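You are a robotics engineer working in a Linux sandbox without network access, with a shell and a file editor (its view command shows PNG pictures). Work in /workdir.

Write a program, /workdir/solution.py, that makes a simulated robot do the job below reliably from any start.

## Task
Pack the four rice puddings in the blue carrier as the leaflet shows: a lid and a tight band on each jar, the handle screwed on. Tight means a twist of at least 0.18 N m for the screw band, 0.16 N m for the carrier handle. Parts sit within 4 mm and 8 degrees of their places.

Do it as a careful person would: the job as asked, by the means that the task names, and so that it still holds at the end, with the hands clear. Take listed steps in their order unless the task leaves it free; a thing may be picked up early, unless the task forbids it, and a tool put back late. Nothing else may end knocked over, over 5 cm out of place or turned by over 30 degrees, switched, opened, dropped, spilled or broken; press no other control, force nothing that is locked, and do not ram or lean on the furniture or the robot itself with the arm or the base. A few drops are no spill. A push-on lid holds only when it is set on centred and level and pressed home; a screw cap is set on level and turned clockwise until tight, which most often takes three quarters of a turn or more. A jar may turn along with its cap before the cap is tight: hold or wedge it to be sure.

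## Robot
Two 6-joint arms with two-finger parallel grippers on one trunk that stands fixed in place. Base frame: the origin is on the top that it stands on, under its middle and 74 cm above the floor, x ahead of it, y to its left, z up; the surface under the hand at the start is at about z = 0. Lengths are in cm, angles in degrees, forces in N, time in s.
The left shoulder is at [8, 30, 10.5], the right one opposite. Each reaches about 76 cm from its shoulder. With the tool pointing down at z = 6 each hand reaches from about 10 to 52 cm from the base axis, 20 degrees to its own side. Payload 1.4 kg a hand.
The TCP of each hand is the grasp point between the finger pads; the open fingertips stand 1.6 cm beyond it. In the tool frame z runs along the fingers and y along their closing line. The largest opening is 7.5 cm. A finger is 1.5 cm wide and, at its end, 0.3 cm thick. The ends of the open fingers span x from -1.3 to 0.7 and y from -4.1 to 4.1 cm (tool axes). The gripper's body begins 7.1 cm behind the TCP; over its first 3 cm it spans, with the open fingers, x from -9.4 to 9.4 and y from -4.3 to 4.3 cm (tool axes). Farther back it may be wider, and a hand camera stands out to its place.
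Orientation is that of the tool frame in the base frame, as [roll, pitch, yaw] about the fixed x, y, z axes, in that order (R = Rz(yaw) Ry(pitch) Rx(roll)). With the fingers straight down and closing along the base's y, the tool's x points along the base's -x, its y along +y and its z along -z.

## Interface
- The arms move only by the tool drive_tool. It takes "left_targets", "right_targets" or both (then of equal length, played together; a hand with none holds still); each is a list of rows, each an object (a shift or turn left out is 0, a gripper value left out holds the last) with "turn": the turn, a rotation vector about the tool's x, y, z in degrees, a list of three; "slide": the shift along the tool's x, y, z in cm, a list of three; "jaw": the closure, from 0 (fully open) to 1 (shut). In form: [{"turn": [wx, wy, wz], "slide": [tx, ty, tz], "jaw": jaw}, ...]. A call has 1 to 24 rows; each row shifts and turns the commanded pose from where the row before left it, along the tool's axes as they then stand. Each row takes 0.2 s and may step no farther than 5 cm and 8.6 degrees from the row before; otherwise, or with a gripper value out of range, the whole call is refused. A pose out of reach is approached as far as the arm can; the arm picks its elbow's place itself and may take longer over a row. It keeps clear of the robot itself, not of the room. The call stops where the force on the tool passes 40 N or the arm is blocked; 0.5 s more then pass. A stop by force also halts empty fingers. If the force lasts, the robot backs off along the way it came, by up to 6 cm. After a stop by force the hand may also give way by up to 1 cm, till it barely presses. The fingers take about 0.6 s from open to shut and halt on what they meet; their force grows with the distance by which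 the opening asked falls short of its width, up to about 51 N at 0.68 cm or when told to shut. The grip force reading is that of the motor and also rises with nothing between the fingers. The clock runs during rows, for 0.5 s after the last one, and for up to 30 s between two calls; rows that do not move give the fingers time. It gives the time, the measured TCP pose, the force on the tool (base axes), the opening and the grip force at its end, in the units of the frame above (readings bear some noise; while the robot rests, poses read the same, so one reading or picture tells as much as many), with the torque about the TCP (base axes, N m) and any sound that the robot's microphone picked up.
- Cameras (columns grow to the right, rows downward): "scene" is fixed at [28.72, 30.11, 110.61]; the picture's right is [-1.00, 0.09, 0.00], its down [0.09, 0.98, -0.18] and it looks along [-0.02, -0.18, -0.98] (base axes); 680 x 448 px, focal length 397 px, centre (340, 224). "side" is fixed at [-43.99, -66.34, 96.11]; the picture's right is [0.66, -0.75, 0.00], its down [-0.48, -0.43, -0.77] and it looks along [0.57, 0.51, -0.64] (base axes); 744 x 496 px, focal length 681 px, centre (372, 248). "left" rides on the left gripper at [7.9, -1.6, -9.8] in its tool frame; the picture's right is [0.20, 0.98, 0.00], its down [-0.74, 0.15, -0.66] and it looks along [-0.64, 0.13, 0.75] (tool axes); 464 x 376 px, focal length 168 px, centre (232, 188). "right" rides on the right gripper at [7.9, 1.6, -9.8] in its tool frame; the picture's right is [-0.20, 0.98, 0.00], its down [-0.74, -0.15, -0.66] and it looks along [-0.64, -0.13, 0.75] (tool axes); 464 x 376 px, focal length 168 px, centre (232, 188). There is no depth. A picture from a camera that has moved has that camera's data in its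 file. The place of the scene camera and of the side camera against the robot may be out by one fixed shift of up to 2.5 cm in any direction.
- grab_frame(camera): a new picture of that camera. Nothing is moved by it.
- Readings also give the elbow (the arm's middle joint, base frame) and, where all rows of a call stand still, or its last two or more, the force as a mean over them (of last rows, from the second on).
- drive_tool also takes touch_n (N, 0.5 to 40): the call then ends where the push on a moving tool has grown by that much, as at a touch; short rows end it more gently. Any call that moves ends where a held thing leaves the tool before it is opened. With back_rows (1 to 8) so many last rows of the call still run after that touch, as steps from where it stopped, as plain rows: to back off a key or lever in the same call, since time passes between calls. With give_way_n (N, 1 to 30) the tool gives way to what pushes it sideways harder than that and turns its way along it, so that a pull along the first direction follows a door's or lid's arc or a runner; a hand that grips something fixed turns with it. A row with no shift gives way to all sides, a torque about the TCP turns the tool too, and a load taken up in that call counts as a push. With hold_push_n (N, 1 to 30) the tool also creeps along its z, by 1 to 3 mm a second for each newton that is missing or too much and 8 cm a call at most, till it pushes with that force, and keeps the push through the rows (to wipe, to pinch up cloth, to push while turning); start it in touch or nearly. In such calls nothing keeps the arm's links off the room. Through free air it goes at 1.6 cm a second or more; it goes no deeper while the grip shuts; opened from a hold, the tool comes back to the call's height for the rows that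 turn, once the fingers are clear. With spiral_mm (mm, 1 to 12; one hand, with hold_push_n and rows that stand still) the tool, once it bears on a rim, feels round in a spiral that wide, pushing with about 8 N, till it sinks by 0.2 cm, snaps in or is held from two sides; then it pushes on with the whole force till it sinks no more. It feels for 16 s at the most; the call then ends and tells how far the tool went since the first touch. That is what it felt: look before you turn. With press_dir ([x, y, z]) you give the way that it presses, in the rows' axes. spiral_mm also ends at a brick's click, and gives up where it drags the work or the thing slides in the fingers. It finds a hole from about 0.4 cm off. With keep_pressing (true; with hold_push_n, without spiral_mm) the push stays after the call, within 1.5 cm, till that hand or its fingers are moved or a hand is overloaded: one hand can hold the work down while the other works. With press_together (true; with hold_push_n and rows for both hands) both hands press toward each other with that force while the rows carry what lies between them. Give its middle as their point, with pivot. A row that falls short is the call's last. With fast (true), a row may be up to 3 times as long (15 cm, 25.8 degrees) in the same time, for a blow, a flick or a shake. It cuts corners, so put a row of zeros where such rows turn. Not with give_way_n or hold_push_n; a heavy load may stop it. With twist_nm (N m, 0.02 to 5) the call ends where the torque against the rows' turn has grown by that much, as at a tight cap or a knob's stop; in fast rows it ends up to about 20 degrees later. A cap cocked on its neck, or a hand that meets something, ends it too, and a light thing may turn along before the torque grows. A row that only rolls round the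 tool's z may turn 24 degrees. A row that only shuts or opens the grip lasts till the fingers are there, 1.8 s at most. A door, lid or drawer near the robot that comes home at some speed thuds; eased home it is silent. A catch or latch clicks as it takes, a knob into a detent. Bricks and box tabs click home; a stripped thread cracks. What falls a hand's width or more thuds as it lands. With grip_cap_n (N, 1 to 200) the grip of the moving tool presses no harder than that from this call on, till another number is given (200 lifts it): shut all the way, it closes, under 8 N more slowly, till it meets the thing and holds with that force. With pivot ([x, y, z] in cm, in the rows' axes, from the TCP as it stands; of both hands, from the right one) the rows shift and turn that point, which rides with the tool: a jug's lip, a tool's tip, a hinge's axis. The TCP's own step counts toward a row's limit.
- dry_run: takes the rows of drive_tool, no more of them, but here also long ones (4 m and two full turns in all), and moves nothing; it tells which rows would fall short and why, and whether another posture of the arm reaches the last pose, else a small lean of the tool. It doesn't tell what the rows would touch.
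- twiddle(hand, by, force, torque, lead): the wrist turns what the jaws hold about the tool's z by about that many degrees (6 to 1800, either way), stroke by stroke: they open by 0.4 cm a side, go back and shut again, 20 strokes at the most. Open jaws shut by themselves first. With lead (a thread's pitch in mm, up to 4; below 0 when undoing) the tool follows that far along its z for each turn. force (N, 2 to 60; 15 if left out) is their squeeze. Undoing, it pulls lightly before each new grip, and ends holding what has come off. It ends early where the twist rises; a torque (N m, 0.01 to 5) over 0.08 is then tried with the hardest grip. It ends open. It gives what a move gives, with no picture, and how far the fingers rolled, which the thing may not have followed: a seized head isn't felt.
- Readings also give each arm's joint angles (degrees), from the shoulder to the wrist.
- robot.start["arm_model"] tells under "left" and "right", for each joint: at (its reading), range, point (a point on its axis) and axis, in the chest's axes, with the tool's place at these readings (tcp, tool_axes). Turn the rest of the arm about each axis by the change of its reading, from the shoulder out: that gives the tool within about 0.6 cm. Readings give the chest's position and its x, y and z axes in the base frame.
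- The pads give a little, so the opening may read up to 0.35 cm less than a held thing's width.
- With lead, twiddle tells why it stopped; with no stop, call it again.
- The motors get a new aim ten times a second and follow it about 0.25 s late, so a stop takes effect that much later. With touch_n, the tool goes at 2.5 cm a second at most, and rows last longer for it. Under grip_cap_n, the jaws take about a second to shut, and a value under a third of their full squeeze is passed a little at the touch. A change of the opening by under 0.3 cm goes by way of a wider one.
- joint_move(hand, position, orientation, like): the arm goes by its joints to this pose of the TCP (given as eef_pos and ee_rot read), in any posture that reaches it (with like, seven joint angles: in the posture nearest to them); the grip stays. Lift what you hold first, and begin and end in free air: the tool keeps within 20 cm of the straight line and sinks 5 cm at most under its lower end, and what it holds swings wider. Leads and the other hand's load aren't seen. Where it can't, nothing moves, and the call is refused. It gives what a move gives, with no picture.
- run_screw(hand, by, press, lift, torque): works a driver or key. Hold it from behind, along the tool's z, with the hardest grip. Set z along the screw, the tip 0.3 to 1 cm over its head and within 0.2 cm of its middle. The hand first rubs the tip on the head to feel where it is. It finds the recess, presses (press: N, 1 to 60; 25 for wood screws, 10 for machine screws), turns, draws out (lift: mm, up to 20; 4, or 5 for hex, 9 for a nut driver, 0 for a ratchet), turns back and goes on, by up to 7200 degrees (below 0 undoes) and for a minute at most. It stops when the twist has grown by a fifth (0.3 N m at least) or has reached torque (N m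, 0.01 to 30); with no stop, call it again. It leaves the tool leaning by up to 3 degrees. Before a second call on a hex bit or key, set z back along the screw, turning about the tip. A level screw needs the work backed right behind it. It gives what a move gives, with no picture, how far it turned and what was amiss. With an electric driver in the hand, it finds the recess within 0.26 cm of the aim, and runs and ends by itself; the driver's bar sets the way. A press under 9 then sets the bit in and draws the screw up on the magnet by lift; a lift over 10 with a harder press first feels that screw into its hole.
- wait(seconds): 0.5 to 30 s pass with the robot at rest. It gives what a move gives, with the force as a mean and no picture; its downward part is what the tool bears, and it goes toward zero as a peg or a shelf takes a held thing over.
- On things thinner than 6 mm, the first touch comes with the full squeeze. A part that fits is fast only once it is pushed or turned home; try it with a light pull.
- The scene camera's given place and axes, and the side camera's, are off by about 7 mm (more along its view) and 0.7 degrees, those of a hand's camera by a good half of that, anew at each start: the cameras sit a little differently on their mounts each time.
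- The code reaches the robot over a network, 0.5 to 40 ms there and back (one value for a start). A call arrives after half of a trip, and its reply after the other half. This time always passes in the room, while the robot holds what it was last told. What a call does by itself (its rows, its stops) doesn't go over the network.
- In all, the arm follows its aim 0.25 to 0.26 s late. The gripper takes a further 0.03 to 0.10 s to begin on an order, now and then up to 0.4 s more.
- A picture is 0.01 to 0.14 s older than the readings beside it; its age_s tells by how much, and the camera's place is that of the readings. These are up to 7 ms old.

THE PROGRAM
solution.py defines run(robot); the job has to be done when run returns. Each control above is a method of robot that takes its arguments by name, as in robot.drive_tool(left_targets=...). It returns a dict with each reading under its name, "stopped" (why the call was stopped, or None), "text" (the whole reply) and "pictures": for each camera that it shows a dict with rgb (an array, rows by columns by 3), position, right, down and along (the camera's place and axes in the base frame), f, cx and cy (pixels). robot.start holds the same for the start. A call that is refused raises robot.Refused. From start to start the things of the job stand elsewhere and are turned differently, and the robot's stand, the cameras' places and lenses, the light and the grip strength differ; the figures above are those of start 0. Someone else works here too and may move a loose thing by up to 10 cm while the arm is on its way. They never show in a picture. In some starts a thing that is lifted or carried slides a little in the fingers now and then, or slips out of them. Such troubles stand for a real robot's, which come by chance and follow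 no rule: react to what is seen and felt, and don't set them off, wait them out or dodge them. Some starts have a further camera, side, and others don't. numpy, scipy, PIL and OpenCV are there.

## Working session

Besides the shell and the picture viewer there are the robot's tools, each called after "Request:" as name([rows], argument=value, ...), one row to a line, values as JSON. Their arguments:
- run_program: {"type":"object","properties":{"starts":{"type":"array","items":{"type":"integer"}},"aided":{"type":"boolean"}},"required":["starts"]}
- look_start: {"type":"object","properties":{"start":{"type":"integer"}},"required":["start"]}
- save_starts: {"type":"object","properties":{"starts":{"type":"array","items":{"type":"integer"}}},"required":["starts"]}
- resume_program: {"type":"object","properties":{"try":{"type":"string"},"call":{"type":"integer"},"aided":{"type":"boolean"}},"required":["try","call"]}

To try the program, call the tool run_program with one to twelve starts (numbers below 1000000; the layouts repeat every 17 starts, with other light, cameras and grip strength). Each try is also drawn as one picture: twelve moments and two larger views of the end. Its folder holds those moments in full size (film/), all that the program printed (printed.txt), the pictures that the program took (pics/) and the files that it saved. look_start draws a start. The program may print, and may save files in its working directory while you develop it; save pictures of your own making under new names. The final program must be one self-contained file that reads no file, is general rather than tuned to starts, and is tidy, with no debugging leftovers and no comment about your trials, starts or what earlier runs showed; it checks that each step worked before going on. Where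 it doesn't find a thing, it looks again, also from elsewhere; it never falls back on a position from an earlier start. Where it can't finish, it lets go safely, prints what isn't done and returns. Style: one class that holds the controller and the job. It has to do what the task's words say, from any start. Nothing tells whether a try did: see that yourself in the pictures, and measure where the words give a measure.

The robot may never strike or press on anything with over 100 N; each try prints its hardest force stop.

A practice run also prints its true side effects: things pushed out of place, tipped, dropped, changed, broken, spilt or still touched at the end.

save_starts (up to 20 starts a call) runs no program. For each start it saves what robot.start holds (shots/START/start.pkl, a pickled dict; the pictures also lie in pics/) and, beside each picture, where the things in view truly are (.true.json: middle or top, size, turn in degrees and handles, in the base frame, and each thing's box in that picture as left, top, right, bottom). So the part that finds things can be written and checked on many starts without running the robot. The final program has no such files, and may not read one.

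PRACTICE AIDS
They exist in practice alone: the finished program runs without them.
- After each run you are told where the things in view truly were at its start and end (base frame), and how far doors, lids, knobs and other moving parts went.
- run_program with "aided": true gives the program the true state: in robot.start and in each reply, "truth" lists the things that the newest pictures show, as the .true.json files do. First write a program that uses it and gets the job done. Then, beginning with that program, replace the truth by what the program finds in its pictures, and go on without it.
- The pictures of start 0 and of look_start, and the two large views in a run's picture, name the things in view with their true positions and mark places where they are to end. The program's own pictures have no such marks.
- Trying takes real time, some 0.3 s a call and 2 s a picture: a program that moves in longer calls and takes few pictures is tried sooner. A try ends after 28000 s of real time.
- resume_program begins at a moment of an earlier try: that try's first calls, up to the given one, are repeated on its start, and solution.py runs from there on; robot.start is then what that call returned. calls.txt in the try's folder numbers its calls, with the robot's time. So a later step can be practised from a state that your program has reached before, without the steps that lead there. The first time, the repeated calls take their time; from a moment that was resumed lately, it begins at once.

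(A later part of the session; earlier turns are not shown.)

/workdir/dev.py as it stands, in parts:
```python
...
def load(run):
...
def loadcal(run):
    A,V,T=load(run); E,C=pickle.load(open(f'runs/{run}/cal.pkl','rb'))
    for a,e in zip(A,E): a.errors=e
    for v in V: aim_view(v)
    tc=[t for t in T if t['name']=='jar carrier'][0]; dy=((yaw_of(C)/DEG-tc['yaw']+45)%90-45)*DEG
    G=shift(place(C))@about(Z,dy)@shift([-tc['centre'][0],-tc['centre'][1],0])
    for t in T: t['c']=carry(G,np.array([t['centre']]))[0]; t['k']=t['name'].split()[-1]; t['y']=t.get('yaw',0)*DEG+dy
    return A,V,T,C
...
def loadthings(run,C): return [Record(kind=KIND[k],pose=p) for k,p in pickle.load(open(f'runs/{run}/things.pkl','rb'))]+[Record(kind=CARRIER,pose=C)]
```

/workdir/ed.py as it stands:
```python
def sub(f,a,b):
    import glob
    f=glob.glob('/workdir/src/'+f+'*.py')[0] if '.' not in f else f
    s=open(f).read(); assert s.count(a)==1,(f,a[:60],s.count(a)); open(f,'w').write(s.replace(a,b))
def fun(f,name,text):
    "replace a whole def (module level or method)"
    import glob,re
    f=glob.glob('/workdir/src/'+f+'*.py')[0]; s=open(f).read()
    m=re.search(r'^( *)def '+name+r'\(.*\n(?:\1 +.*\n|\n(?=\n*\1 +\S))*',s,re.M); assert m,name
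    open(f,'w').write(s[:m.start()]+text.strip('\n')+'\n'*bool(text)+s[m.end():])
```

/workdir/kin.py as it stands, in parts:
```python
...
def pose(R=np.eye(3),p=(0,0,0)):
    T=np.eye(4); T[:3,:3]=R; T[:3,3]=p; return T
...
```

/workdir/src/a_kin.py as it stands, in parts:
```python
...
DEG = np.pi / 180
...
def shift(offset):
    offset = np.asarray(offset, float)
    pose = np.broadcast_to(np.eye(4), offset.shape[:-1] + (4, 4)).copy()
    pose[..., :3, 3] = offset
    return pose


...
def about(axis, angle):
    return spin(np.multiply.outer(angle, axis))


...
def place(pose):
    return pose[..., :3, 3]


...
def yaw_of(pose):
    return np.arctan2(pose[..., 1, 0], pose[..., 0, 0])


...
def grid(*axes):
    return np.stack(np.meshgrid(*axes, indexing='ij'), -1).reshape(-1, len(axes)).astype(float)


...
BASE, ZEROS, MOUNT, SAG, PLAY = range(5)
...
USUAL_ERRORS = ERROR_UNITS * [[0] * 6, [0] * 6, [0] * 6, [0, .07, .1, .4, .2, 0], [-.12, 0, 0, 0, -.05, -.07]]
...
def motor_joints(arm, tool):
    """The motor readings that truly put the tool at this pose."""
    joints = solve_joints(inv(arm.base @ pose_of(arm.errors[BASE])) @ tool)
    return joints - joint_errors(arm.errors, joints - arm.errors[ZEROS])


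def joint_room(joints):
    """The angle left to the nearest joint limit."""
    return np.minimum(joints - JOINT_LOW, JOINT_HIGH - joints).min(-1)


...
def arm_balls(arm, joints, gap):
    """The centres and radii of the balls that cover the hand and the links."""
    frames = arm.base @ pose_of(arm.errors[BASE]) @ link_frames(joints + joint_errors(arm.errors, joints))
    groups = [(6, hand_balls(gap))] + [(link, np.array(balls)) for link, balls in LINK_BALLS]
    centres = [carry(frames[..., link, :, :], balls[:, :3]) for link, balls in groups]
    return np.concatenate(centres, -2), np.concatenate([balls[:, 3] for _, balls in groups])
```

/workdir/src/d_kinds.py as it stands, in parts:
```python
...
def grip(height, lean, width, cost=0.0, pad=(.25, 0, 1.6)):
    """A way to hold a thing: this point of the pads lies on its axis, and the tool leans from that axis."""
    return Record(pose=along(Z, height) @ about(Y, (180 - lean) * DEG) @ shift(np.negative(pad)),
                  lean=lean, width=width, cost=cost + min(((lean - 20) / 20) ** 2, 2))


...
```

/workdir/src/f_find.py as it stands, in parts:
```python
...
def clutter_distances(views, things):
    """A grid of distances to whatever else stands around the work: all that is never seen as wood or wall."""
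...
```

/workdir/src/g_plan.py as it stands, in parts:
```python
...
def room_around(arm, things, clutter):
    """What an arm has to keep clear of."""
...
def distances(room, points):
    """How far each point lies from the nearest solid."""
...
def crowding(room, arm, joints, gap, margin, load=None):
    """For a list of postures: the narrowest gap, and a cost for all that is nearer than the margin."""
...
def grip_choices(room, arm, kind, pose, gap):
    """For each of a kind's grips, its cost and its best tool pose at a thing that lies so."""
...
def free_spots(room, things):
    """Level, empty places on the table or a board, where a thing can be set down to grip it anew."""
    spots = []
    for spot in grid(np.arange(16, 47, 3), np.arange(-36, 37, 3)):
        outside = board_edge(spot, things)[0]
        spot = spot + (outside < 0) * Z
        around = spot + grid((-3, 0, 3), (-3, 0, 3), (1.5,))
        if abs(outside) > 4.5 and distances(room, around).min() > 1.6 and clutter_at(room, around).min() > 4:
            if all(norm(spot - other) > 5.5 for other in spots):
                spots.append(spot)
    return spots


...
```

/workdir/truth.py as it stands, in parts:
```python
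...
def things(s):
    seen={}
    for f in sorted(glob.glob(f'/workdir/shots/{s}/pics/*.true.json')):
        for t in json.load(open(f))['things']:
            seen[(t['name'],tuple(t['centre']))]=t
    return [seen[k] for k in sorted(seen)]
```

View /workdir/start0/pics/000_side.png

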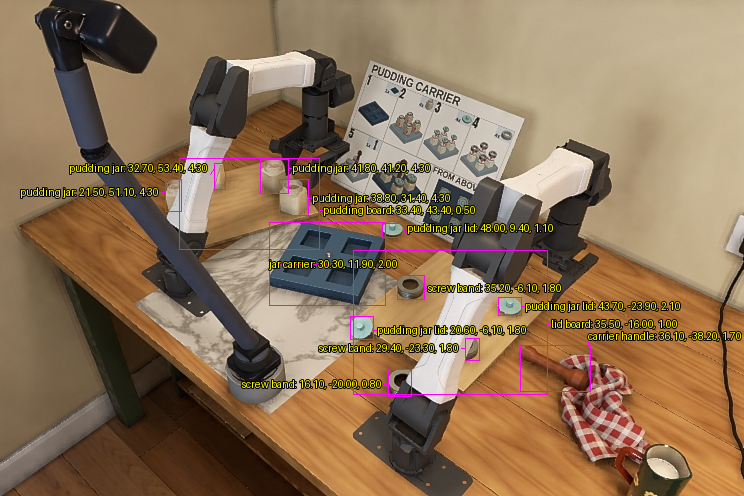

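View /workdir/start0/pics/000_scene.png

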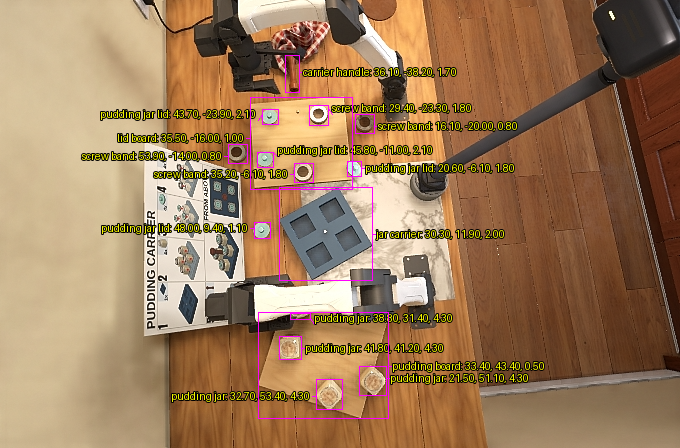

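```bash
cd /workdir && python - <<'E'
from ed import *
sub('g','grid(np.arange(16, 47, 3), np.arange(-36, 37, 3))','grid(np.arange(16, 47, 3), np.arange(-36, 37, 3), (0,))')
E
time python t6.py runs/009_start{4,5,7,8,9,10,11}; cat xcore.py; ls old runs; cat truth.py
```

```text
4 |r36:0 l20:1 l10:2 l20:3 |r26:0 r34:0 l18:1 r18:5R l18:2 |r34:0s55 r26:0s65 r34:1s20 l26:2s185 |r40:0s75 5s
5 |l20:1 l20:1 l10:2 NONE |r34:-0 r34:-0 r26:0 l34:2 |r34:0s105 r34:0s110 r26:1s55 l26:2s185 |r40:0s100 4s
7 |l20:1 l20:2 l20:2 l20:4 |r34:0 l34:2 l34:3 r18:6R l18:3 |r34:0s115 l26:2s185 l26:3s185 l26:4s180 |r48:1s75 5s
8 |l20:3 l20:3 l20:3 NONE |r26:0 r34:0 r18:1 r18:1 |r26:0s120 r34:1!s125 r26:1s165 r26:2s110 |r80:8s0 5s
9 |l20:1 l20:1 l20:1 r45:2 |r34:0 r18:0 r18:0 r18:1 |r26:0s95 r26:1s150 r26:1s150 r18:2s185 |r32:1s130 4s
10 |r20:0 l20:1 l20:1 l20:2 |r34:0 r26:0 r26:0 r18:1 |r34:0s115 r26:1s140 r26:1s145 r26:2s180 |r24:0s100 4s
11 |r28:0 l20:1 l20:1 l10:3 |r26:0 l18:1 r18:1 r18:1 |r26:0s135 r18:1s185 r26:1s185 r18:2s185 |r65:11s150 4s
[-11.14  18.2   12.16] [29.14 48.91 51.52] [23.21 41.91 26.02]
import pickle,sys
np.set_printoptions(precision=2,suppress=True,linewidth=200)
LINKS=[(1,(0,0,13),1.2),(2,(12,0,5),0.9),(3,(4,0,2),0.45),(4,(3,0,0),0.4),(5,(8,0,0),0.6)]
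def grav(h,q):
    F=frames(h,q); ax=[2,1,1,1,2,0]; t=np.zeros(6)
    for j in range(6):
        for k,c,w in LINKS:
            if k>=j: t[j]+=np.cross(apply(F[k],np.array(c,float))-F[j][:3,3],[0,0,-9.81*w])@F[j][:3,ax[j]]/100
    return t
SAG=np.radians([0,.07,.1,.4,.2,0])
def tool(p,yaw,lean): return pose(rz(np.radians(yaw))@ry(np.pi-np.radians(lean)),p)
def up(T,z): T=T.copy(); T[2,3]+=z; return T
class X:
    def __init__(s,robot,off):
        s.robot=robot; s.r=robot.start; s.off={h:np.radians(off[h]) for h in SIDE}; s.cmd={h:read_pose(s.r,h) for h in SIDE}; s.log=[]; s.B={h:pose(expm(np.radians([*BASE[h][:2],0])),BASE[h][2:]) for h in SIDE}; s.out=open('log.txt','w'); s.truth=s.r.get('truth')
    def p(s,*a): print(*a,file=s.out,flush=True)
    def true(s,h,T=None):
        q=ik(h,read_pose(s.r,h) if T is None else T); return s.B[h]@fk(h,q+s.off[h]+SAG*grav(h,q))
    def read(s,h,T):
        q=ik(h,inv(s.B[h])@T); q=q-s.off[h]-SAG*grav(h,q)
        if (q<LO).any() or (q>HI).any(): s.p('LIMIT',np.degrees(q))
        return fk(h,q)
    def rows(s,h,Tb,mode,cm,deg):
        Ta=s.cmd[h]; qa,qb=ik(h,Ta),ik(h,Tb); w=rotvec(Ta[:3,:3].T@Tb[:3,:3])
        for n in range(1,200):
            Ts=[fk(h,qa+(qb-qa)*i/n) if mode=='j' else pose(Ta[:3,:3]@expm(w*i/n),Ta[:3,3]+(Tb[:3,3]-Ta[:3,3])*i/n) for i in range(n+1)]
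            out=s.torows(Ts)
            if all(np.linalg.norm(o['turn'])<deg and np.linalg.norm(o['slide'])<cm for o in out): return out
    def torows(s,Ts): return [{'turn':np.degrees(rotvec(d[:3,:3])).tolist(),'slide':d[:3,3].tolist()} for d in [inv(a)@b for a,b in zip(Ts,Ts[1:])]]
    def drive(s,h,rows,**kw):
        for i in range(0,len(rows),24):
            s.r=s.robot.drive_tool(**{h+'_targets':rows[i:i+24]},**kw)
            extra=[l for l in s.r['text'].split('\n') if not l.startswith(('t:','left_','right_','chest')) and 'joints allow' not in l]
            if extra or s.r['stopped']: s.p('   !',extra)
            if s.r['stopped']: break
    def go(s,h,T,mode='l',cm=4,deg=8.4,jaw=None,**kw):
        Tb=s.read(h,T); rows=s.rows(h,Tb,mode,cm,deg)
        if jaw is not None: rows[0]['jaw']=jaw
        s.drive(h,rows,**kw); s.cmd[h]=read_pose(s.r,h) if s.r['stopped'] or 'out of reach' in s.r['text'] else Tb
    def settle(s,h,T,tol=0.05,n=4):
        for i in range(n):
            E=inv(s.true(h))@T
            if np.linalg.norm(E[:3,3])<tol: break
            s.drive(h,s.rows(h,s.cmd[h]@E,'l',4,8)); s.cmd[h]=s.cmd[h]@E
        E=inv(s.true(h))@T; s.p('   settle',i,E[:3,3],np.degrees(rotvec(E[:3,:3])))
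    def jaw(s,h,j,**kw): s.drive(h,[{'jaw':j}],**kw)
    def pic(s,c,tag=''):
        g=s.robot.grab_frame(camera=c); s.truth=g.get('truth')
        s.log.append({'tag':tag,'c':c,'p':g['pictures'][c],'truth':s.truth,'T':{h:s.true(h) for h in SIDE},'r':{a:b for a,b in s.r.items() if a not in('pictures','truth','text')}})
    def st(s,h,tag):
        r=s.r; s.p(tag,r['t'],s.true(h)[:3,3],'F',r[h+'_contact_force'],'M',r[h+'_wrist_torque'],'w',r[h+'_grip_width'],r[h+'_finger_force'])
    def near(s,name,p):
        L=[t for t in s.truth if t['name']==name]
        return min(L,key=lambda t:np.linalg.norm(np.array(t['centre'])[:len(p)]-p)) if L else None
    def obj(s,name,p,tag=''):
        t=s.near(name,p); s.p('   ',tag,name,t and (t['centre'],t['yaw'],t['tilt'])); return t
    def save(s): pickle.dump(s.log,open('log.pkl','wb'))
old:
calm2.py
exp1.py
exp2.py
exp3.py
exp4.py
fingers.py
fr.py
fr2.py
getoff.py
kin0.py
rect.py
surv.py

runs:
002_start0
003_start11
003_start3
004_start3
005_start3
006_start3
007_start3
008_start11
008_start3
009_start0
009_start1
009_start10
009_start11
009_start2
009_start3
009_start4
009_start5
009_start6
009_start7
009_start8
009_start9
import json,glob
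def things(s):
    seen={}
    for f in sorted(glob.glob(f'/workdir/shots/{s}/pics/*.true.json')):
        for t in json.load(open(f))['things']:
            seen[(t['name'],tuple(t['centre']))]=t
    return [seen[k] for k in sorted(seen)]
real	0m33.471s
user	0m33.273s
sys	0m0.123s
```

```bash
cd /workdir && python - <<'E'
from dev import *
import truth
for s in range(17):
    T=truth.things(s)
    print(s,'C',[t['centre'][:2] for t in T if t['name']=='jar carrier'],'J',[(round(t['centre'][0]),round(t['centre'][1]),round(t['yaw'])%90,round(t['tilt'])) for t in T if t['name']=='pudding jar'],'H',[(t['centre'],t['yaw'],t['tilt']) for t in T if t['name']=='carrier handle'])
PARKED=np.array([32,-35,15,65,0,0])*DEG
for run in ('009_start5','009_start8'):
    A,V,T,C=loadcal(run); th=loadthings(run,C); cl=clutter_distances(V,th)
    for a,b,s in((A[0],A[1],1),(A[1],A[0],-1)): a.other=b; a.parked=a.joints=PARKED*[s,1,1,1,s,s]; a.failures=[]
    for t in th:
        if t.kind is JAR:
            print(place(t.pose),yaw_of(t.pose)/DEG,[grip_choices(room_around(a,[x for x in th if x.kind is not JAR],cl),a,JAR,t.pose,7.4)[0] for a in A])
E
```

```text
0 C [[30.3, 11.9]] J [(22, 51, 44, 0), (33, 53, 40, 0), (39, 31, 13, 0), (42, 41, 89, 0)] H [([36.1, -38.2, 1.7], 2.0, 87)]
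1 C [[40.5, 5.9]] J [(18, 21, 8, 13), (20, 33, 55, 16), (36, 44, 66, 0), (51, 39, 74, 18)] H [([22.2, -10.2, 6.1], -152.0, 0)]
2 C [[40.6, 10.7]] J [(24, 21, 24, 0), (26, 46, 88, 0), (29, 56, 47, 18), (37, 30, 57, 0)] H [([16.3, -18.5, 6.1], -56.0, 0)]
3 C [[36.7, 3.5]] J [(29, 44, 64, 0), (38, 19, 39, 19), (47, 31, 1, 0), (49, 43, 48, 0)] H [([16.3, -18.6, 1.6], 175.0, 87)]
4 C [[38.8, 16.3]] J [(20, 27, 30, 0), (20, 19, 3, 0), (26, 35, 3, 0), (48, 35, 70, 0)] H [([32.6, 1.3, 6.1], -140.0, 0)]
5 C [[41.1, 11.8]] J [(17, 30, 27, 14), (22, 39, 57, 0), (22, 47, 82, 0), (36, 40, 81, 0)] H [([27.4, -4.3, 7.1], 179.0, 0)]
6 C [[37.8, -3.8]] J [(25, 38, 54, 12), (30, 14, 89, 0), (37, 36, 19, 0), (48, 25, 36, 0)] H [([33.1, -48.4, 7.1], 16.0, 0)]
7 C [[38.2, 21.4]] J [(16, 43, 65, 12), (21, 51, 28, 0), (23, 65, 39, 0), (37, 50, 32, 0)] H [([37.6, -10.9, 7.1], 5.0, 0)]
8 C [[22.8, 13.6]] J [(14, 33, 16, 14), (17, 53, 11, 0), (31, 34, 58, 0), (39, 22, 54, 0)] H [([35.3, -37.6, 1.7], -180.0, 87)]
9 C [[34.4, 5.4]] J [(22, 29, 84, 0), (38, 49, 70, 0), (42, 24, 71, 0), (48, 44, 79, 0)] H [([49.9, -4.8, 6.1], -98.0, 0)]
10 C [[35.2, 6.1]] J [(18, 10, 73, 0), (26, 31, 47, 0), (29, 45, 73, 0), (37, 27, 71, 0)] H [([33.5, -43.1, 6.1], -155.0, 0)]
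11 C [[35.5, 3.0]] J [(19, 37, 54, 11), (21, 11, 64, 0), (30, 47, 3, 17), (30, 24, 8, 0)] H [([41.3, -47.1, 1.7], 4.0, 87)]
12 C [[39.7, 4.6]] J [(26, 27, 66, 0), (28, 45, 0, 0), (41, 36, 37, 0), (45, 47, 61, 14)] H [([36.0, -43.7, 6.1], 32.0, 0)]
13 C [[35.4, -8.1]] J [(20, 6, 73, 0), (32, 10, 1, 0), (41, 7, 35, 13), (52, 20, 77, 12)] H [([41.9, -34.7, 7.1], -87.0, 0)]
14 C [[35.5, -7.0]] J [(26, 18, 56, 0), (28, 7, 43, 14), (34, 38, 70, 12), (52, 30, 6, 14)] H [([52.6, -32.6, 6.1], -146.0, 0)]
15 C [[36.5, 15.9]] J [(17, 23, 32, 0), (29, 48, 38, 0), (36, 34, 17, 0), (51, 41, 88, 23)] H [([36.6, -9.6, 7.1], -108.0, 0)]
16 C [[19.7, 0.6]] J [(20, 23, 75, 13), (32, 33, 38, 0), (39, 44, 35, 0), (45, 29, 47, 0)] H [([35.4, -30.1, 7.1], 0.0, 0)]
[17.36 29.59  0.79] 26.169085421450553 [array([inf, inf, inf, inf, inf, inf, inf, inf, inf]), array([inf, inf, inf, inf, inf, inf, inf, inf, inf])]
[21.49 38.86  1.  ] -30.42173052741858 [array([0.11, 0.05, 0.06, 0.08, 0.35, 0.44, 0.56, 0.75, 1.12]), array([inf, inf, inf, inf, inf, inf, inf, inf, inf])]
[35.96 39.64  0.99] 79.85383799870938 [array([0.53, 0.25, 0.05, 0.06, 0.06, 0.07, 0.07, 0.07, 1.34]), array([inf, inf, inf, inf, inf, inf, inf, inf, inf])]
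[21.84 46.96  0.99] -7.550016985703602 [array([0.15, 0.08, 0.09, 0.11, 0.14, 0.16, 0.18, 0.21, 0.59]), array([inf, inf, inf, inf, inf, inf, inf, inf, inf])]
[15.2  33.37  0.69] 15.85456709698581 [array([inf, inf, inf, inf, inf, inf, inf, inf, inf]), array([inf, inf, inf, inf, inf, inf, inf, inf, inf])]
[39.12 22.73 -0.01] -34.87110808377856 [array([0.82, 0.91, 0.62, 0.04, 0.05, 0.05, 0.05, 0.05,  inf]), array([inf, inf, inf, inf, inf, inf, inf, inf, inf])]
[16.87 53.02  1.  ] 10.825352071070109 [array([0.33, 0.07, 0.09, 0.11, 0.13, 0.14, 0.16, 0.18, 0.53]), array([inf, inf, inf, inf, inf, inf, inf, inf, inf])]
[30.91 33.89  0.99] 57.83334527549686 [array([0.4 , 0.09, 0.11, 0.14, 0.16, 0.19, 0.21, 0.24,  inf]), array([inf, inf, inf, inf, inf, inf, inf, inf, inf])]
```

```bash
cd /workdir && cat > t7.py <<'E'
from dev import *
PARKED=np.array([32,-35,15,65,0,0])*DEG
for run in ('009_start5','009_start8'):
    A,V,T,C=loadcal(run); th=loadthings(run,C); cl=clutter_distances(V,th)
    for a,b,s in((A[0],A[1],1),(A[1],A[0],-1)): a.other=b; a.parked=a.joints=PARKED*[s,1,1,1,s,s]; a.failures=[]
    t=min([t for t in th if t.kind is JAR],key=lambda t:norm(place(t.pose)-[6,30,0])); a=A[0]; print(place(t.pose),t.pose[:3,2],a.errors[BASE])
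    room=room_around(a,[x for x in th if x.kind is not JAR],cl)
    for lean in (-50,-40,-30,-20,-10,0,10,20,30):
      for y in range(4):
        tool=t.pose@about(Z,y*90*DEG)@grip(2.7,lean,5.2).pose
        q=motor_joints(a,tool); q2=motor_joints(a,shift(3*t.pose[:3,2])@tool)
        if joint_room(q)>-12*DEG:
            c,r=arm_balls(a,q,7.4); d=distances(room,c[:-3])-r[:-3]
            print(lean,y,(q/DEG).round(),(q2/DEG).round(),crowding(room,a,np.array([q,q2]),7.4,1)[0],d.argmin(),d.min().round(1),c[d.argmin()])
E
python t7.py; python - <<'E'
import pickle
s=pickle.load(open('/workdir/shots/0/start.pkl','rb'));print(s['arm_model']['left'])
E
```

```text
[17.36 29.59  0.79] [-0.23  0.04  0.97] [-0.31 -0.14  0.07  0.   -0.01 -0.  ]
-50 0 [ 17.  18.  34.  77. -11.  -3.] [ 18.  13.  32.  84. -10.  -2.] [ 0.1  -0.48] 15 0.8 [23.6  38.87  3.31]
-50 1 [ 82.  15.  59.  66. -34. -14.] [ 84.   8.  57.  76. -32. -12.] [-3.03 -3.38] 17 -2.3 [ 8.68 32.86  4.92]
-50 2 [-129.   12.   73.   61.   26.    6.] [-132.    2.   71.   74.   23.    4.] [-5.14 -5.58] 34 -4.4 [ 7.2  31.16  2.19]
-50 3 [-43.  13.  42.  73.  21.   8.] [-44.   8.  40.  80.  21.   7.] [-1.31 -1.11] 33 0.8 [16.39 18.27  2.38]
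-40 0 [ 17.   7.  38.  73. -10.  -5.] [ 18.   2.  36.  80. -10.  -4.] [-1.04 -0.57] 54 2.2 [14.01 32.37 17.65]
-40 1 [ 81.   0.  62.  66. -32. -21.] [ 84.  -6.  59.  77. -30. -19.] [-3.39 -3.8 ] 17 -2.7 [ 8.73 32.28  5.97]
-40 2 [-127.   -8.   75.   69.   25.   12.] [-131.  -16.   71.   82.   22.    9.] [-5.22 -5.73] 42 -4.5 [ 6.91 28.96  6.67]
-40 3 [-42.   2.  46.  70.  20.  12.] [-43.  -3.  43.  78.  19.  11.] [-1.65 -1.12] 53 0.8 [12.53 28.16 17.46]
-30 0 [ 17.  -4.  43.  69. -10.  -7.] [18. -8. 40. 77. -9. -6.] [-2.13 -1.61] 54 -0.0 [11.75 31.26 17.2 ]
-30 1 [ 78. -15.  64.  67. -29. -29.] [ 81. -20.  59.  78. -28. -26.] [-3.67 -4.19] 17 -3.0 [ 8.89 31.55  6.92]
-30 2 [-123.  -29.   74.   78.   25.   20.] [-128.  -33.   69.   89.   22.   15.] [-5.89 -5.65] 33 -5.2 [ 5.32 30.41  2.94]
-30 3 [-40. -10.  50.  67.  17.  17.] [-41. -14.  46.  76.  17.  16.] [-1.52 -1.18] 53 -0.3 [11.47 30.46 17.16]
-20 0 [ 16. -16.  48.  66.  -9.  -9.] [ 17. -19.  43.  74.  -9.  -8.] [-2.88 -2.76] 54 -1.4 [ 9.63 30.16 16.32]
-20 1 [ 72. -31.  65.  70. -26. -40.] [ 76. -33.  59.  79. -25. -36.] [-3.74 -4.37] 17 -3.0 [ 9.14 30.69  7.72]
-20 2 [-113.  -49.   72.   86.   25.   35.] [-120.  -48.   66.   95.   22.   27.] [-6.03 -5.65] 33 -5.3 [ 5.4  30.69  4.67]
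-20 3 [-37. -22.  54.  65.  14.  23.] [-38. -26.  49.  74.  14.  22.] [-1.69 -0.84] 53 -1.0 [10.52 32.71 16.43]
-10 0 [ 15. -28.  53.  63.  -7. -11.] [ 16. -31.  47.  71.  -7. -10.] [-3.36 -3.71] 54 -2.7 [ 7.69 29.08 15.04]
-10 1 [ 61. -44.  64.  71. -20. -54.] [ 66. -45.  58.  80. -20. -50.] [-3.57 -4.16] 16 -2.9 [ 8.33 32.46  7.45]
-10 2 [-81. -66.  68.  86.  21.  71.] [-94. -62.  61.  94.  21.  57.] [-5.82 -5.43] 33 -5.1 [ 5.75 31.1   6.34]
-10 3 [-32. -35.  57.  64.  10.  30.] [-33. -37.  51.  73.  10.  29.] [-1.29 -0.38] 53 -0.6 [ 9.71 34.85 15.3 ]
0 0 [ 13. -41.  57.  62.  -5. -15.] [ 14. -43.  51.  70.  -5. -14.] [-5.   -4.27] 54 -4.3 [ 6.02 28.08 13.4 ]
0 1 [ 42. -54.  63.  72. -10. -75.] [ 47. -54.  56.  80. -11. -71.] [-3.96 -4.46] 16 -3.3 [ 8.59 31.49  8.43]
0 2 [-27. -68.  65.  81.   4. 126.] [-32. -67.  58.  87.   4. 122.] [-5.75 -5.2 ] 36 -5.1 [ 6.07 29.15 10.7 ]
0 3 [-22. -47.  59.  64.   2.  41.] [-23. -48.  53.  72.   3.  40.] [-0.88 -1.49] 35 -0.2 [10.91 26.44  9.16]
10 0 [  8. -55.  61.  61.  -1. -20.] [  9. -55.  55.  69.  -1. -19.] [-4.26 -4.07] 54 -3.6 [ 4.64 27.16 11.45]
10 1 [  16.  -55.   61.   74.    4. -102.] [ 18. -56.  55.  81.   4. -99.] [-3.96 -4.62] 16 -3.3 [ 8.96 30.39  9.23]
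10 3 [ -6. -56.  61.  66. -10.  57.] [ -5. -56.  54.  73. -10.  57.] [-1.91 -2.55] 35 -1.2 [10.39 27.53  9.11]
20 0 [ -3. -69.  65.  63.   8. -29.] [ -2. -67.  58.  69.   7. -29.] [-3.24 -2.8 ] 51 -2.5 [ 8.43 27.39 14.07]
20 3 [ 20. -57.  62.  71. -26.  81.] [ 23. -57.  55.  79. -27.  84.] [-2.79 -3.47] 35 -2.1 [ 9.91 28.6   8.86]
30 0 [-34. -77.  67.  71.  30. -55.] [-40. -73.  59.  77.  33. -61.] [-3.15 -3.56] 51 -2.5 [ 6.94 26.47 12.44]
30 3 [ 46. -48.  62.  80. -39. 113.] [ 50. -47.  56.  90. -38. 119.] [-3.43 -4.12] 35 -2.7 [ 9.5  29.64  8.42]
[15.2  33.37  0.69] [-0.21 -0.05  0.98] [-0.06 -0.18  0.06 -0.   -0.01 -0.  ]
-50 0 [19. 15. 36. 78. -2.  2.] [19. 10. 34. 85. -2.  2.] [-0.4  -0.91] 15 1.5 [22.84 41.22  4.07]
-50 1 [ 83.  15.  49.  73. -28.  -7.] [ 85.  10.  47.  81. -27.  -6.] [-3.35 -2.69] 15 -0.8 [ 7.09 41.47  0.74]
-50 3 [-48.  11.  54.  71.  23.   8.] [-50.   5.  52.  80.  22.   7.] [-3.57 -3.14] 36 -1.5 [15.27 20.35  2.65]
-40 0 [19.  4. 40. 75. -2.  2.] [19. -1. 38. 82. -2.  2.] [-1.67 -1.01] 53 1.7 [13.45 31.34 17.9 ]
-40 1 [ 83.   3.  52.  71. -27. -12.] [ 85.  -2.  49.  80. -26. -10.] [-3.19 -2.57] 54 -0.4 [ 9.63 33.54 17.19]
-40 3 [-47.  -2.  57.  70.  22.  14.] [-49.  -8.  53.  80.  21.  12.] [-2.86 -2.42] 35 -0.9 [10.04 26.47  6.55]
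-30 0 [20. -7. 45. 71. -2.  3.] [ 20. -11.  41.  79.  -2.   3.] [-2.81 -2.02] 53 -0.2 [11.04 30.66 17.39]
-30 1 [ 82. -10.  55.  70. -25. -17.] [ 84. -15.  51.  79. -24. -15.] [-2.55 -2.09] 54 -0.4 [10.31 31.08 17.25]
-30 3 [-45. -16.  59.  71.  20.  20.] [-48. -21.  54.  80.  19.  18.] [-2.38 -2.77] 35 -1.7 [ 9.64 27.24  7.38]
-20 0 [ 20. -19.  49.  69.  -3.   3.] [ 20. -22.  44.  77.  -3.   4.] [-3.69 -3.19] 54 -1.3 [ 7.84 33.28 16.41]
-20 1 [ 79. -24.  58.  70. -22. -24.] [ 81. -27.  52.  79. -22. -21.] [-1.88 -2.14] 17 -1.2 [ 7.33 34.89  7.96]
-20 3 [-41. -31.  61.  72.  17.  28.] [-44. -33.  55.  81.  16.  25.] [-3.23 -3.68] 35 -2.5 [ 9.23 28.15  8.05]
-10 0 [ 21. -31.  54.  67.  -4.   4.] [ 21. -34.  48.  75.  -4.   5.] [-4.18 -4.33] 54 -2.6 [ 5.75 32.67 15.08]
-10 1 [ 73. -37.  60.  71. -19. -32.] [ 76. -39.  54.  79. -18. -29.] [-2.84 -3.16] 17 -2.1 [ 7.52 33.82  8.48]
-10 3 [-33. -44.  62.  73.  12.  39.] [-36. -45.  55.  81.  12.  36.] [-4.01 -4.55] 35 -3.3 [ 8.83 29.18  8.54]
0 0 [ 23. -45.  58.  66.  -5.   6.] [ 23. -46.  51.  74.  -5.   6.] [-4.97 -5.43] 53 -4.3 [ 4.84 28.86 13.43]
0 1 [ 62. -50.  61.  72. -12. -45.] [ 66. -50.  54.  79. -12. -41.] [-3.73 -4.15] 17 -3.0 [ 7.77 32.69  8.8 ]
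0 3 [-16. -56.  62.  74.   3.  58.] [-19. -55.  55.  81.   3.  55.] [-4.49 -5.12] 35 -3.8 [ 8.44 30.28  8.84]
10 0 [ 26. -59.  61.  67.  -7.   8.] [ 27. -58.  54.  73.  -7.   9.] [-4.28 -6.47] 53 -3.6 [ 3.31 28.41 11.43]
10 1 [ 41. -59.  61.  74.   1. -66.] [ 44. -59.  54.  80.  -0. -63.] [-4.38 -4.94] 17 -3.7 [ 8.07 31.53  8.93]
10 3 [ 13. -60.  61.  77. -13.  86.] [ 13. -59.  54.  83. -13.  86.] [-4.41 -4.99] 35 -3.7 [ 8.1  31.43  8.93]
20 0 [ 33. -73.  64.  69. -12.  14.] [ 37. -71.  57.  75. -14.  17.] [-4.54 -5.63] 52 -3.8 [ 3.76 30.31 12.3 ]
20 1 [  8. -58.  61.  79.  18. -99.] [  8. -58.  54.  86.  18. -99.] [-4.51 -5.14] 17 -3.8 [ 8.41 30.38  8.85]
20 3 [ 45. -52.  60.  83. -27. 120.] [ 48. -52.  53.  91. -27. 124.] [-4.58 -5.12] 34 -3.9 [ 8.36 29.74  9.9 ]
30 0 [ 79. -80.  65.  83. -39.  54.] [108. -66.  58. 101. -45.  92.] [-5.27 -4.06] 51 -4.6 [ 4.56 30.53 12.22]
{'at': [0.4, 25.81, 0.0, 78.04, 77.4, 89.74, 0.41], 'range': [[-148.0, 173.0], [-88.0, 118.0], [0.0, 0.0], [2.0, 175.0], [-88.0, 88.0], [2.0, 178.0], [-118.0, 118.0]], 'point': [[6.0, 30.0, -4.09], [8.0, 29.98, 0.0], [8.0, 29.98, 0.0], [19.49, 29.9, 23.77], [44.72, 29.72, 23.73], [48.51, 29.7, 16.25], [44.48, 29.71, 12.8]], 'axis': [[0.0, 0.0, -1.0], [0.007, 1.0, 0.0], [0.0, 0.0, 0.0], [0.007, 1.0, 0.0], [0.007, 1.0, 0.0], [0.9997, -0.007, -0.0218], [0.0218, 0.0043, 0.9998]], 'slides': [False, False, False, False, False, False, False], 'tcp': [39.79, 29.66, -0.2], 'tool_axes': [[-0.9998, -0.0001, 0.0218], [-0.0002, 1.0, -0.0043], [-0.0218, -0.0043, -0.9998]]}
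```

View /workdir/shots/8/pics/000_scene.png

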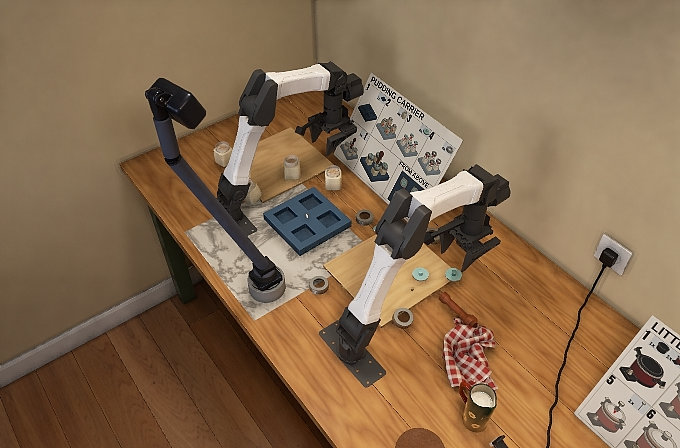

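```bash
cd /workdir && cat > t7.py <<'E'
from dev import *
PARKED=np.array([32,-35,15,65,0,0])*DEG
for run in ('009_start5','009_start8'):
    A,V,T,C=loadcal(run); th=loadthings(run,C); cl=clutter_distances(V,th)
    for a,b,s in((A[0],A[1],1),(A[1],A[0],-1)): a.other=b; a.parked=a.joints=PARKED*[s,1,1,1,s,s]; a.failures=[]
    t=min([t for t in th if t.kind is JAR],key=lambda t:norm(place(t.pose)-[6,30,0])); a=A[1]; print(place(t.pose),t.pose[:3,2])
    room=room_around(a,[x for x in th if x.kind is not JAR],cl)
    for lean in (36,45,55,62):
      for y in range(4):
        tool=t.pose@about(Z,y*90*DEG)@grip(2.7,lean,5.2).pose
        q=motor_joints(a,tool); q2=motor_joints(a,shift(3*t.pose[:3,2])@tool)
        if joint_room(q)>-9*DEG:
            c,r=arm_balls(a,q,7.4); d=distances(room,c[:-3])-r[:-3]
            print(lean,y,(q/DEG).round(),(q2/DEG).round(),crowding(room,a,np.array([q,q2]),7.4,1)[0],d.argmin(),d.min().round(1),c[d.argmin()])
    for a in A:
      room=room_around(a,[x for x in th if x.kind is not JAR],cl)
      for lean in (-40,-30,-20,-10,0,10,20,30,40,50,60,70):
        tools=t.pose@about(Z,ANY_YAW)@grip(5.7,lean,4.4).pose; q=motor_joints(a,tools); q2=motor_joints(a,shift(2*t.pose[:3,2])@tools)
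        n=np.minimum(crowding(room,a,q,5.6,1)[0],crowding(room,a,q2,5.6,1)[0])-100*(np.minimum(joint_room(q),joint_room(q2))<0); i=n.argmax()
        if n[i]>-50: print(a.name,'neck',lean,(q[i]/DEG).round(),n[i].round(1))
E
python t7.py; python - <<'E'
import cv2,numpy as np
a=cv2.imread('/workdir/shots/8/pics/000_scene.png')[130:260,180:330]
import glob
L=[cv2.resize(a,None,fx=4,fy=4,interpolation=cv2.INTER_CUBIC)]
b=cv2.imread('/workdir/shots/0/pics/000_side.png')[366:496,340:490]
L.append(cv2.resize(b,None,fx=4,fy=4,interpolation=cv2.INTER_CUBIC))
cv2.imwrite('/workdir/v/a.png',(255*(np.hstack(L)/255)**.6).astype(np.uint8))
E
grep -h "body" runs/*/log.txt runs/*/printed.txt | sort | uniq -c | cut -c1-400
```

```text
[17.36 29.59  0.79] [-0.23  0.04  0.97]
45 1 [ 78.  52. -39.  39.  14. -33.] [ 79.  52. -46.  45.  14. -32.] [-3.   -3.57] 15 -2.3 [ 9.46 28.1  12.12]
55 0 [ 94.  62. -46.  38. -61.  47.] [ 95.  64. -56.  47. -62.  49.] [-9.04 -7.59] 58 -8.3 [ 2.56 26.52 21.42]
55 1 [ 76.  44. -20.  20.  22. -32.] [ 77.  43. -24.  25.  21. -32.] [-1.77 -2.45] 15 -1.1 [10.2  26.51 12.28]
62 0 [ 95.  58. -31.  17. -67.  39.] [ 96.  57. -37.  24. -67.  40.] [-8.22 -8.52] 58 -7.5 [ 1.54 24.58 19.73]
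62 1 [ 74.  41. -11.   7.  27. -31.] [ 75.  39. -14.  12.  26. -30.] [-0.83 -1.49] 15 -0.1 [10.76 25.41 12.21]
left neck -40 [-12.   1.  35.  80.   5.   4.] -0.9
left neck -30 [-52. -17.  50.  76.  21.  19.] -0.8
left neck -20 [-48. -29.  51.  75.  18.  26.] -0.8
left neck -10 [-33. -37.  51.  73.  10.  29.] -0.4
left neck 0 [ 26. -45.  52.  71.  -8. -31.] -1.0
left neck 10 [ -4. -56.  54.  71.  -9.  44.] -1.7
left neck 20 [ 19. -64.  57.  72. -22.  48.] -2.6
left neck 30 [-40. -73.  59.  77.  33. -61.] -3.6
right neck 40 [ 84.  50. -41.  39. -10.  -6.] -3.4
right neck 50 [ 78.  47. -34.  35.  18. -32.] -2.8
right neck 60 [ 73.  50. -38.  38.  36. -46.] -0.4
right neck 70 [ 71.  46. -24.  21.  46. -42.] 1.2
[15.2  33.37  0.69] [-0.21 -0.05  0.98]
45 1 [ 81.  53. -37.  28.  11. -28.] [ 81.  52. -41.  34.  10. -28.] [-4.75 -5.12] 15 -4.0 [ 7.3  31.78 12.01]
55 1 [ 79.  46. -17.   7.  16. -27.] [ 80.  43. -20.  11.  16. -27.] [-5.15 -5.24] 15 -4.5 [ 7.79 30.09 11.96]
62 1 [ 78.  43.  -8.  -7.  20. -26.] [ 79.  40. -10.  -2.  19. -25.] [-4.53 -5.08] 15 -3.8 [ 8.17 28.94 11.75]
left neck -30 [ 30. -11.  41.  79.  -7.  -0.] -1.9
left neck -20 [-21. -28.  50.  78.  11.  20.] -1.7
left neck -10 [ 67. -37.  52.  78. -16. -24.] -1.6
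left neck 0 [  2. -49.  52.  76.  -1.  30.] -1.8
left neck 10 [ 20. -59.  54.  75. -10.  33.] -2.6
left neck 20 [ 44. -69.  57.  77. -22.  39.] -3.3
right neck 40 [ 84.  56. -50.  39.  -3. -14.] -4.9
right neck 50 [ 78.  54. -45.  37.  25. -41.] -4.6
right neck 60 [ 74.  61. -56.  46.  43. -54.] -2.5
right neck 70 [ 71.  54. -37.  25.  53. -50.] -1.5
      1     try: body(x)
      1    ! None ["right hand out of reach, approached as far as the arm can: row 1 (row 1: the arm would meet the robot's body; short by 0.9 cm and 0.0 degrees)"]
      1    ! None ["right hand out of reach, approached as far as the arm can: row 1 (row 1: the arm would meet the robot's body; short by 2.9 cm and 0.0 degrees)"]
      3    ! None ["right hand out of reach, approached as far as the arm can: row 1 (row 1: the arm would meet the robot's body; short by 3.0 cm and 0.0 degrees)"]
      1    ! None ["right hand out of reach, approached as far as the arm can: row 3 (row 3: the arm would meet the robot's body; short by 1.8 cm and 0.0 degrees)"]
      1    ! None ["right hand out of reach, approached as far as the arm can: row 6 (row 6: the arm would meet the robot's body; short by 0.3 cm and 0.0 degrees)"]
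      1   File "solution.py", line 110, in body
```

View /workdir/v/a.png

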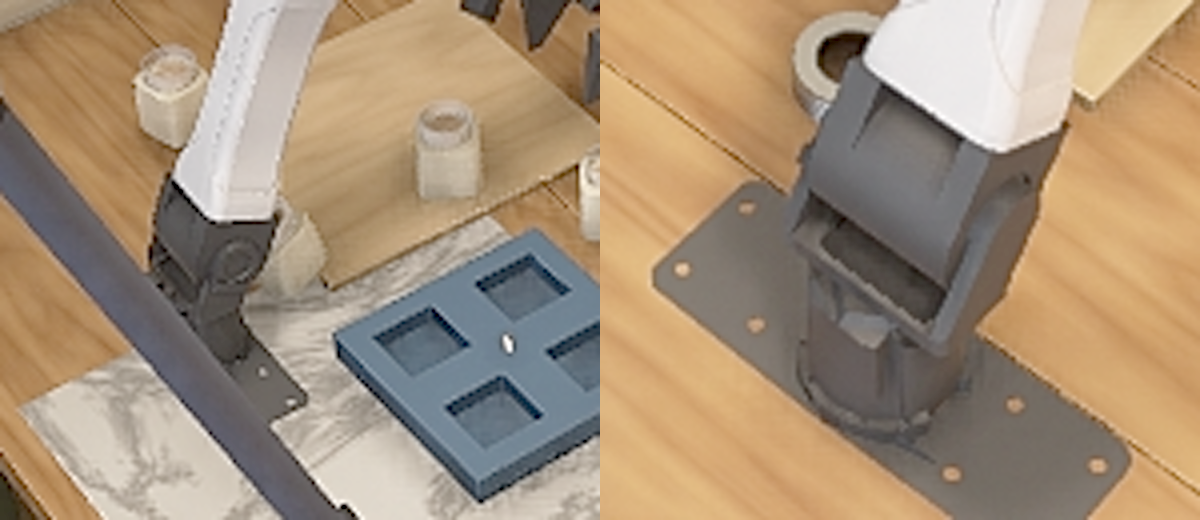

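```bash
cd /workdir
cat > t8.py <<'E'
from dev import *
SURVEY = np.array([[-20, 0, 10, 65, -35, -85], [-10, -25, 15, 80, -40, -40], [-25, 0, -10, 80, -25, -10],
                   [-30, 5, -10, 70, -15, 40], [-30, 2, 7, 75, 35, 90], [10, -15, 25, 75, 35, 90],
                   [10, -10, 10, 75, 30, 95], [15, 10, -15, 80, 0, 55], [10, -5, 0, 75, -35, -40],
                   [25, -10, 20, 70, -35, -85],[32,-35,15,65,0,0]]) * DEG
a=Record(base=shift([6,30,10.5]),errors=USUAL_ERRORS)
for i,q in enumerate(SURVEY):
    c,r=arm_balls(a,q,7.5); c2,_=arm_balls(a,np.linspace(q,SURVEY[(i+1)%10],9),7.5); print((q/DEG),(c-r[:,None])[:-3].min(0),(c+r[:,None]).max(0),(c2-r[:,None])[:,:-3].min((0,1)),(c2+r[:,None]).max((0,1)))
for s in range(17):
    d=pickle.load(open(f'shots/{s}/start.pkl','rb')); print(s,d['chest position'],d['arm_model']['left']['point'][0],d['arm_model']['right']['point'][0],list(d['pictures']),d['left_ee_rot'],d['left_eef_pos'],d['right_eef_pos'])
E
python t8.py; grep -h -i -B1 -A3 "twist" runs/00[67]*/log.txt | cut -c1-260 | head -40
```

```text
[-20.   0.  10.  65. -35. -85.] [ 3.04  3.97 17.07] [44.08 34.26 45.66] [-7.97  3.97 17.07] [44.08 36.58 48.37]
[-10. -25.  15.  80. -40. -40.] [-7.97 10.52 22.  ] [33.1  36.58 48.37] [-7.97  5.46 21.08] [41.44 36.6  50.73]
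[-25.   0. -10.  80. -25. -10.] [ 2.95  5.46 21.08] [41.44 34.09 50.73] [ 2.95  3.64 19.03] [43.28 34.09 50.73]
[-30.   5. -10.  70. -15.  40.] [ 4.89  3.64 19.03] [43.28 32.76 48.51] [ 3.67  3.64 16.04] [43.28 33.46 48.51]
[-30.   2.   7.  75.  35.  90.] [ 3.67  8.16 18.06] [42.76 33.46 45.76] [-3.67  8.16 16.89] [42.76 49.98 45.77]
[ 10. -15.  25.  75.  35.  90.] [-3.67 24.18 16.89] [37.93 49.98 44.81] [-3.67 24.18 16.89] [40.59 50.64 46.44]
[ 10. -10.  10.  75.  30.  95.] [-1.43 24.57 20.78] [40.59 50.64 46.44] [-1.43 24.57 17.85] [48.36 51.81 48.19]
[ 15.  10. -15.  80.   0.  55.] [ 7.55 26.76 17.85] [48.36 50.65 48.19] [ 0.84 19.64 17.85] [48.36 50.65 48.66]
[ 10.  -5.   0.  75. -35. -40.] [ 0.84 19.64 21.34] [42.92 39.27 48.59] [-1.24 19.64 16.85] [42.92 46.84 48.59]
[ 25. -10.  20.  70. -35. -85.] [-1.24 23.95 16.85] [39.18 46.84 45.29] [-1.24  3.97 16.85] [44.61 46.84 45.66]
[ 32. -35.  15.  65.   0.   0.] [-10.13  18.04  24.06] [30.23 48.64 51.27] [-10.32  10.52  20.56] [33.1  48.64 51.27]
0 [0.01, 0.0, 10.49] [6.0, 30.0, -4.09] [6.0, -30.0, -4.09] ['scene', 'right', 'left', 'side'] [-179.8, -1.3, -180.0] [39.8, 29.67, 10.29] [39.84, -29.63, 12.35]
1 [-0.0, 0.01, 10.5] [6.0, 30.0, -4.09] [6.0, -30.0, -4.09] ['scene', 'right', 'left', 'side'] [-179.7, -1.3, 180.0] [39.73, 29.65, 11.04] [39.79, -29.68, 11.81]
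2 [0.01, -0.01, 10.49] [6.0, 30.0, -4.09] [6.0, -30.0, -4.09] ['scene', 'right', 'left', 'side'] [-179.8, -1.3, 180.0] [39.76, 29.66, 11.04] [39.83, -29.62, 11.82]
3 [-0.01, 0.0, 10.52] [6.0, 30.0, -4.09] [6.0, -30.0, -4.09] ['scene', 'right', 'left', 'side'] [-179.8, -1.3, 180.0] [39.72, 29.65, 10.51] [39.89, -29.66, 11.58]
4 [-0.0, 0.01, 10.51] [6.0, 30.0, -4.09] [6.0, -30.0, -4.09] ['scene', 'right', 'left', 'side'] [-179.8, -1.6, -179.9] [39.66, 29.69, 11.03] [39.79, -29.69, 11.83]
5 [-0.0, -0.0, 10.49] [6.0, 30.0, -4.09] [6.0, -30.0, -4.09] ['scene', 'right', 'left', 'side'] [-179.8, -1.5, -179.9] [39.7, 29.66, 10.95] [39.77, -29.71, 11.83]
6 [-0.01, -0.01, 10.5] [6.0, 30.0, -4.09] [6.0, -30.0, -4.09] ['scene', 'right', 'left', 'side'] [-179.8, -1.2, -180.0] [39.8, 29.7, 10.99] [19.56, -52.42, 11.62]
7 [0.0, -0.01, 10.5] [6.0, 30.0, -4.09] [6.0, -30.0, -4.09] ['scene', 'right', 'left', 'side'] [-179.7, -1.2, 179.9] [39.78, 29.64, 10.06] [39.87, -29.68, 11.6]
8 [0.0, -0.01, 10.48] [6.0, 30.0, -4.09] [6.0, -30.0, -4.09] ['scene', 'right', 'left', 'side'] [-179.9, -1.6, -179.9] [39.67, 29.68, 11.39] [39.69, -29.68, 12.2]
9 [-0.0, -0.0, 10.51] [6.0, 30.0, -4.09] [6.0, -30.0, -4.09] ['scene', 'right', 'left', 'side'] [-179.8, -1.1, 179.9] [39.8, 29.65, 12.2] [39.64, -29.63, 12.41]
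10 [0.01, 0.0, 10.51] [6.0, 30.0, -4.09] [6.0, -30.0, -4.09] ['scene', 'right', 'left', 'side'] [-179.6, -1.5, -180.0] [39.69, 29.63, 12.8] [39.89, -29.71, 12.7]
11 [0.0, -0.0, 10.51] [6.0, 30.0, -4.09] [6.0, -30.0, -4.09] ['scene', 'right', 'left', 'side'] [-179.8, -1.4, -179.9] [39.69, 29.7, 10.83] [39.9, -29.73, 11.68]
12 [0.0, 0.01, 10.51] [6.0, 30.0, -4.09] [6.0, -30.0, -4.09] ['scene', 'right', 'left', 'side'] [-179.7, -1.3, 180.0] [39.74, 29.66, 10.97] [39.75, -29.65, 11.82]
13 [-0.02, -0.01, 10.49] [6.0, 30.0, -4.09] [6.0, -30.0, -4.09] ['scene', 'right', 'left', 'side'] [-179.8, -1.4, -179.9] [39.69, 29.7, 10.95] [21.0, -61.68, 11.35]
14 [0.01, -0.01, 10.49] [6.0, 30.0, -4.09] [6.0, -30.0, -4.09] ['scene', 'right', 'left', 'side'] [-179.7, -1.4, 180.0] [39.68, 29.65, 10.96] [19.3, -52.56, 11.76]
15 [0.01, -0.01, 10.49] [6.0, 30.0, -4.09] [6.0, -30.0, -4.09] ['scene', 'right', 'left', 'side'] [-179.7, -1.3, 180.0] [39.76, 29.66, 11.47] [39.59, -29.65, 12.29]
16 [0.01, 0.01, 10.5] [6.0, 30.0, -4.09] [6.0, -30.0, -4.09] ['scene', 'right', 'left', 'side'] [-179.9, -1.3, -179.9] [39.77, 29.7, 11.0] [39.74, -29.67, 11.8]
```

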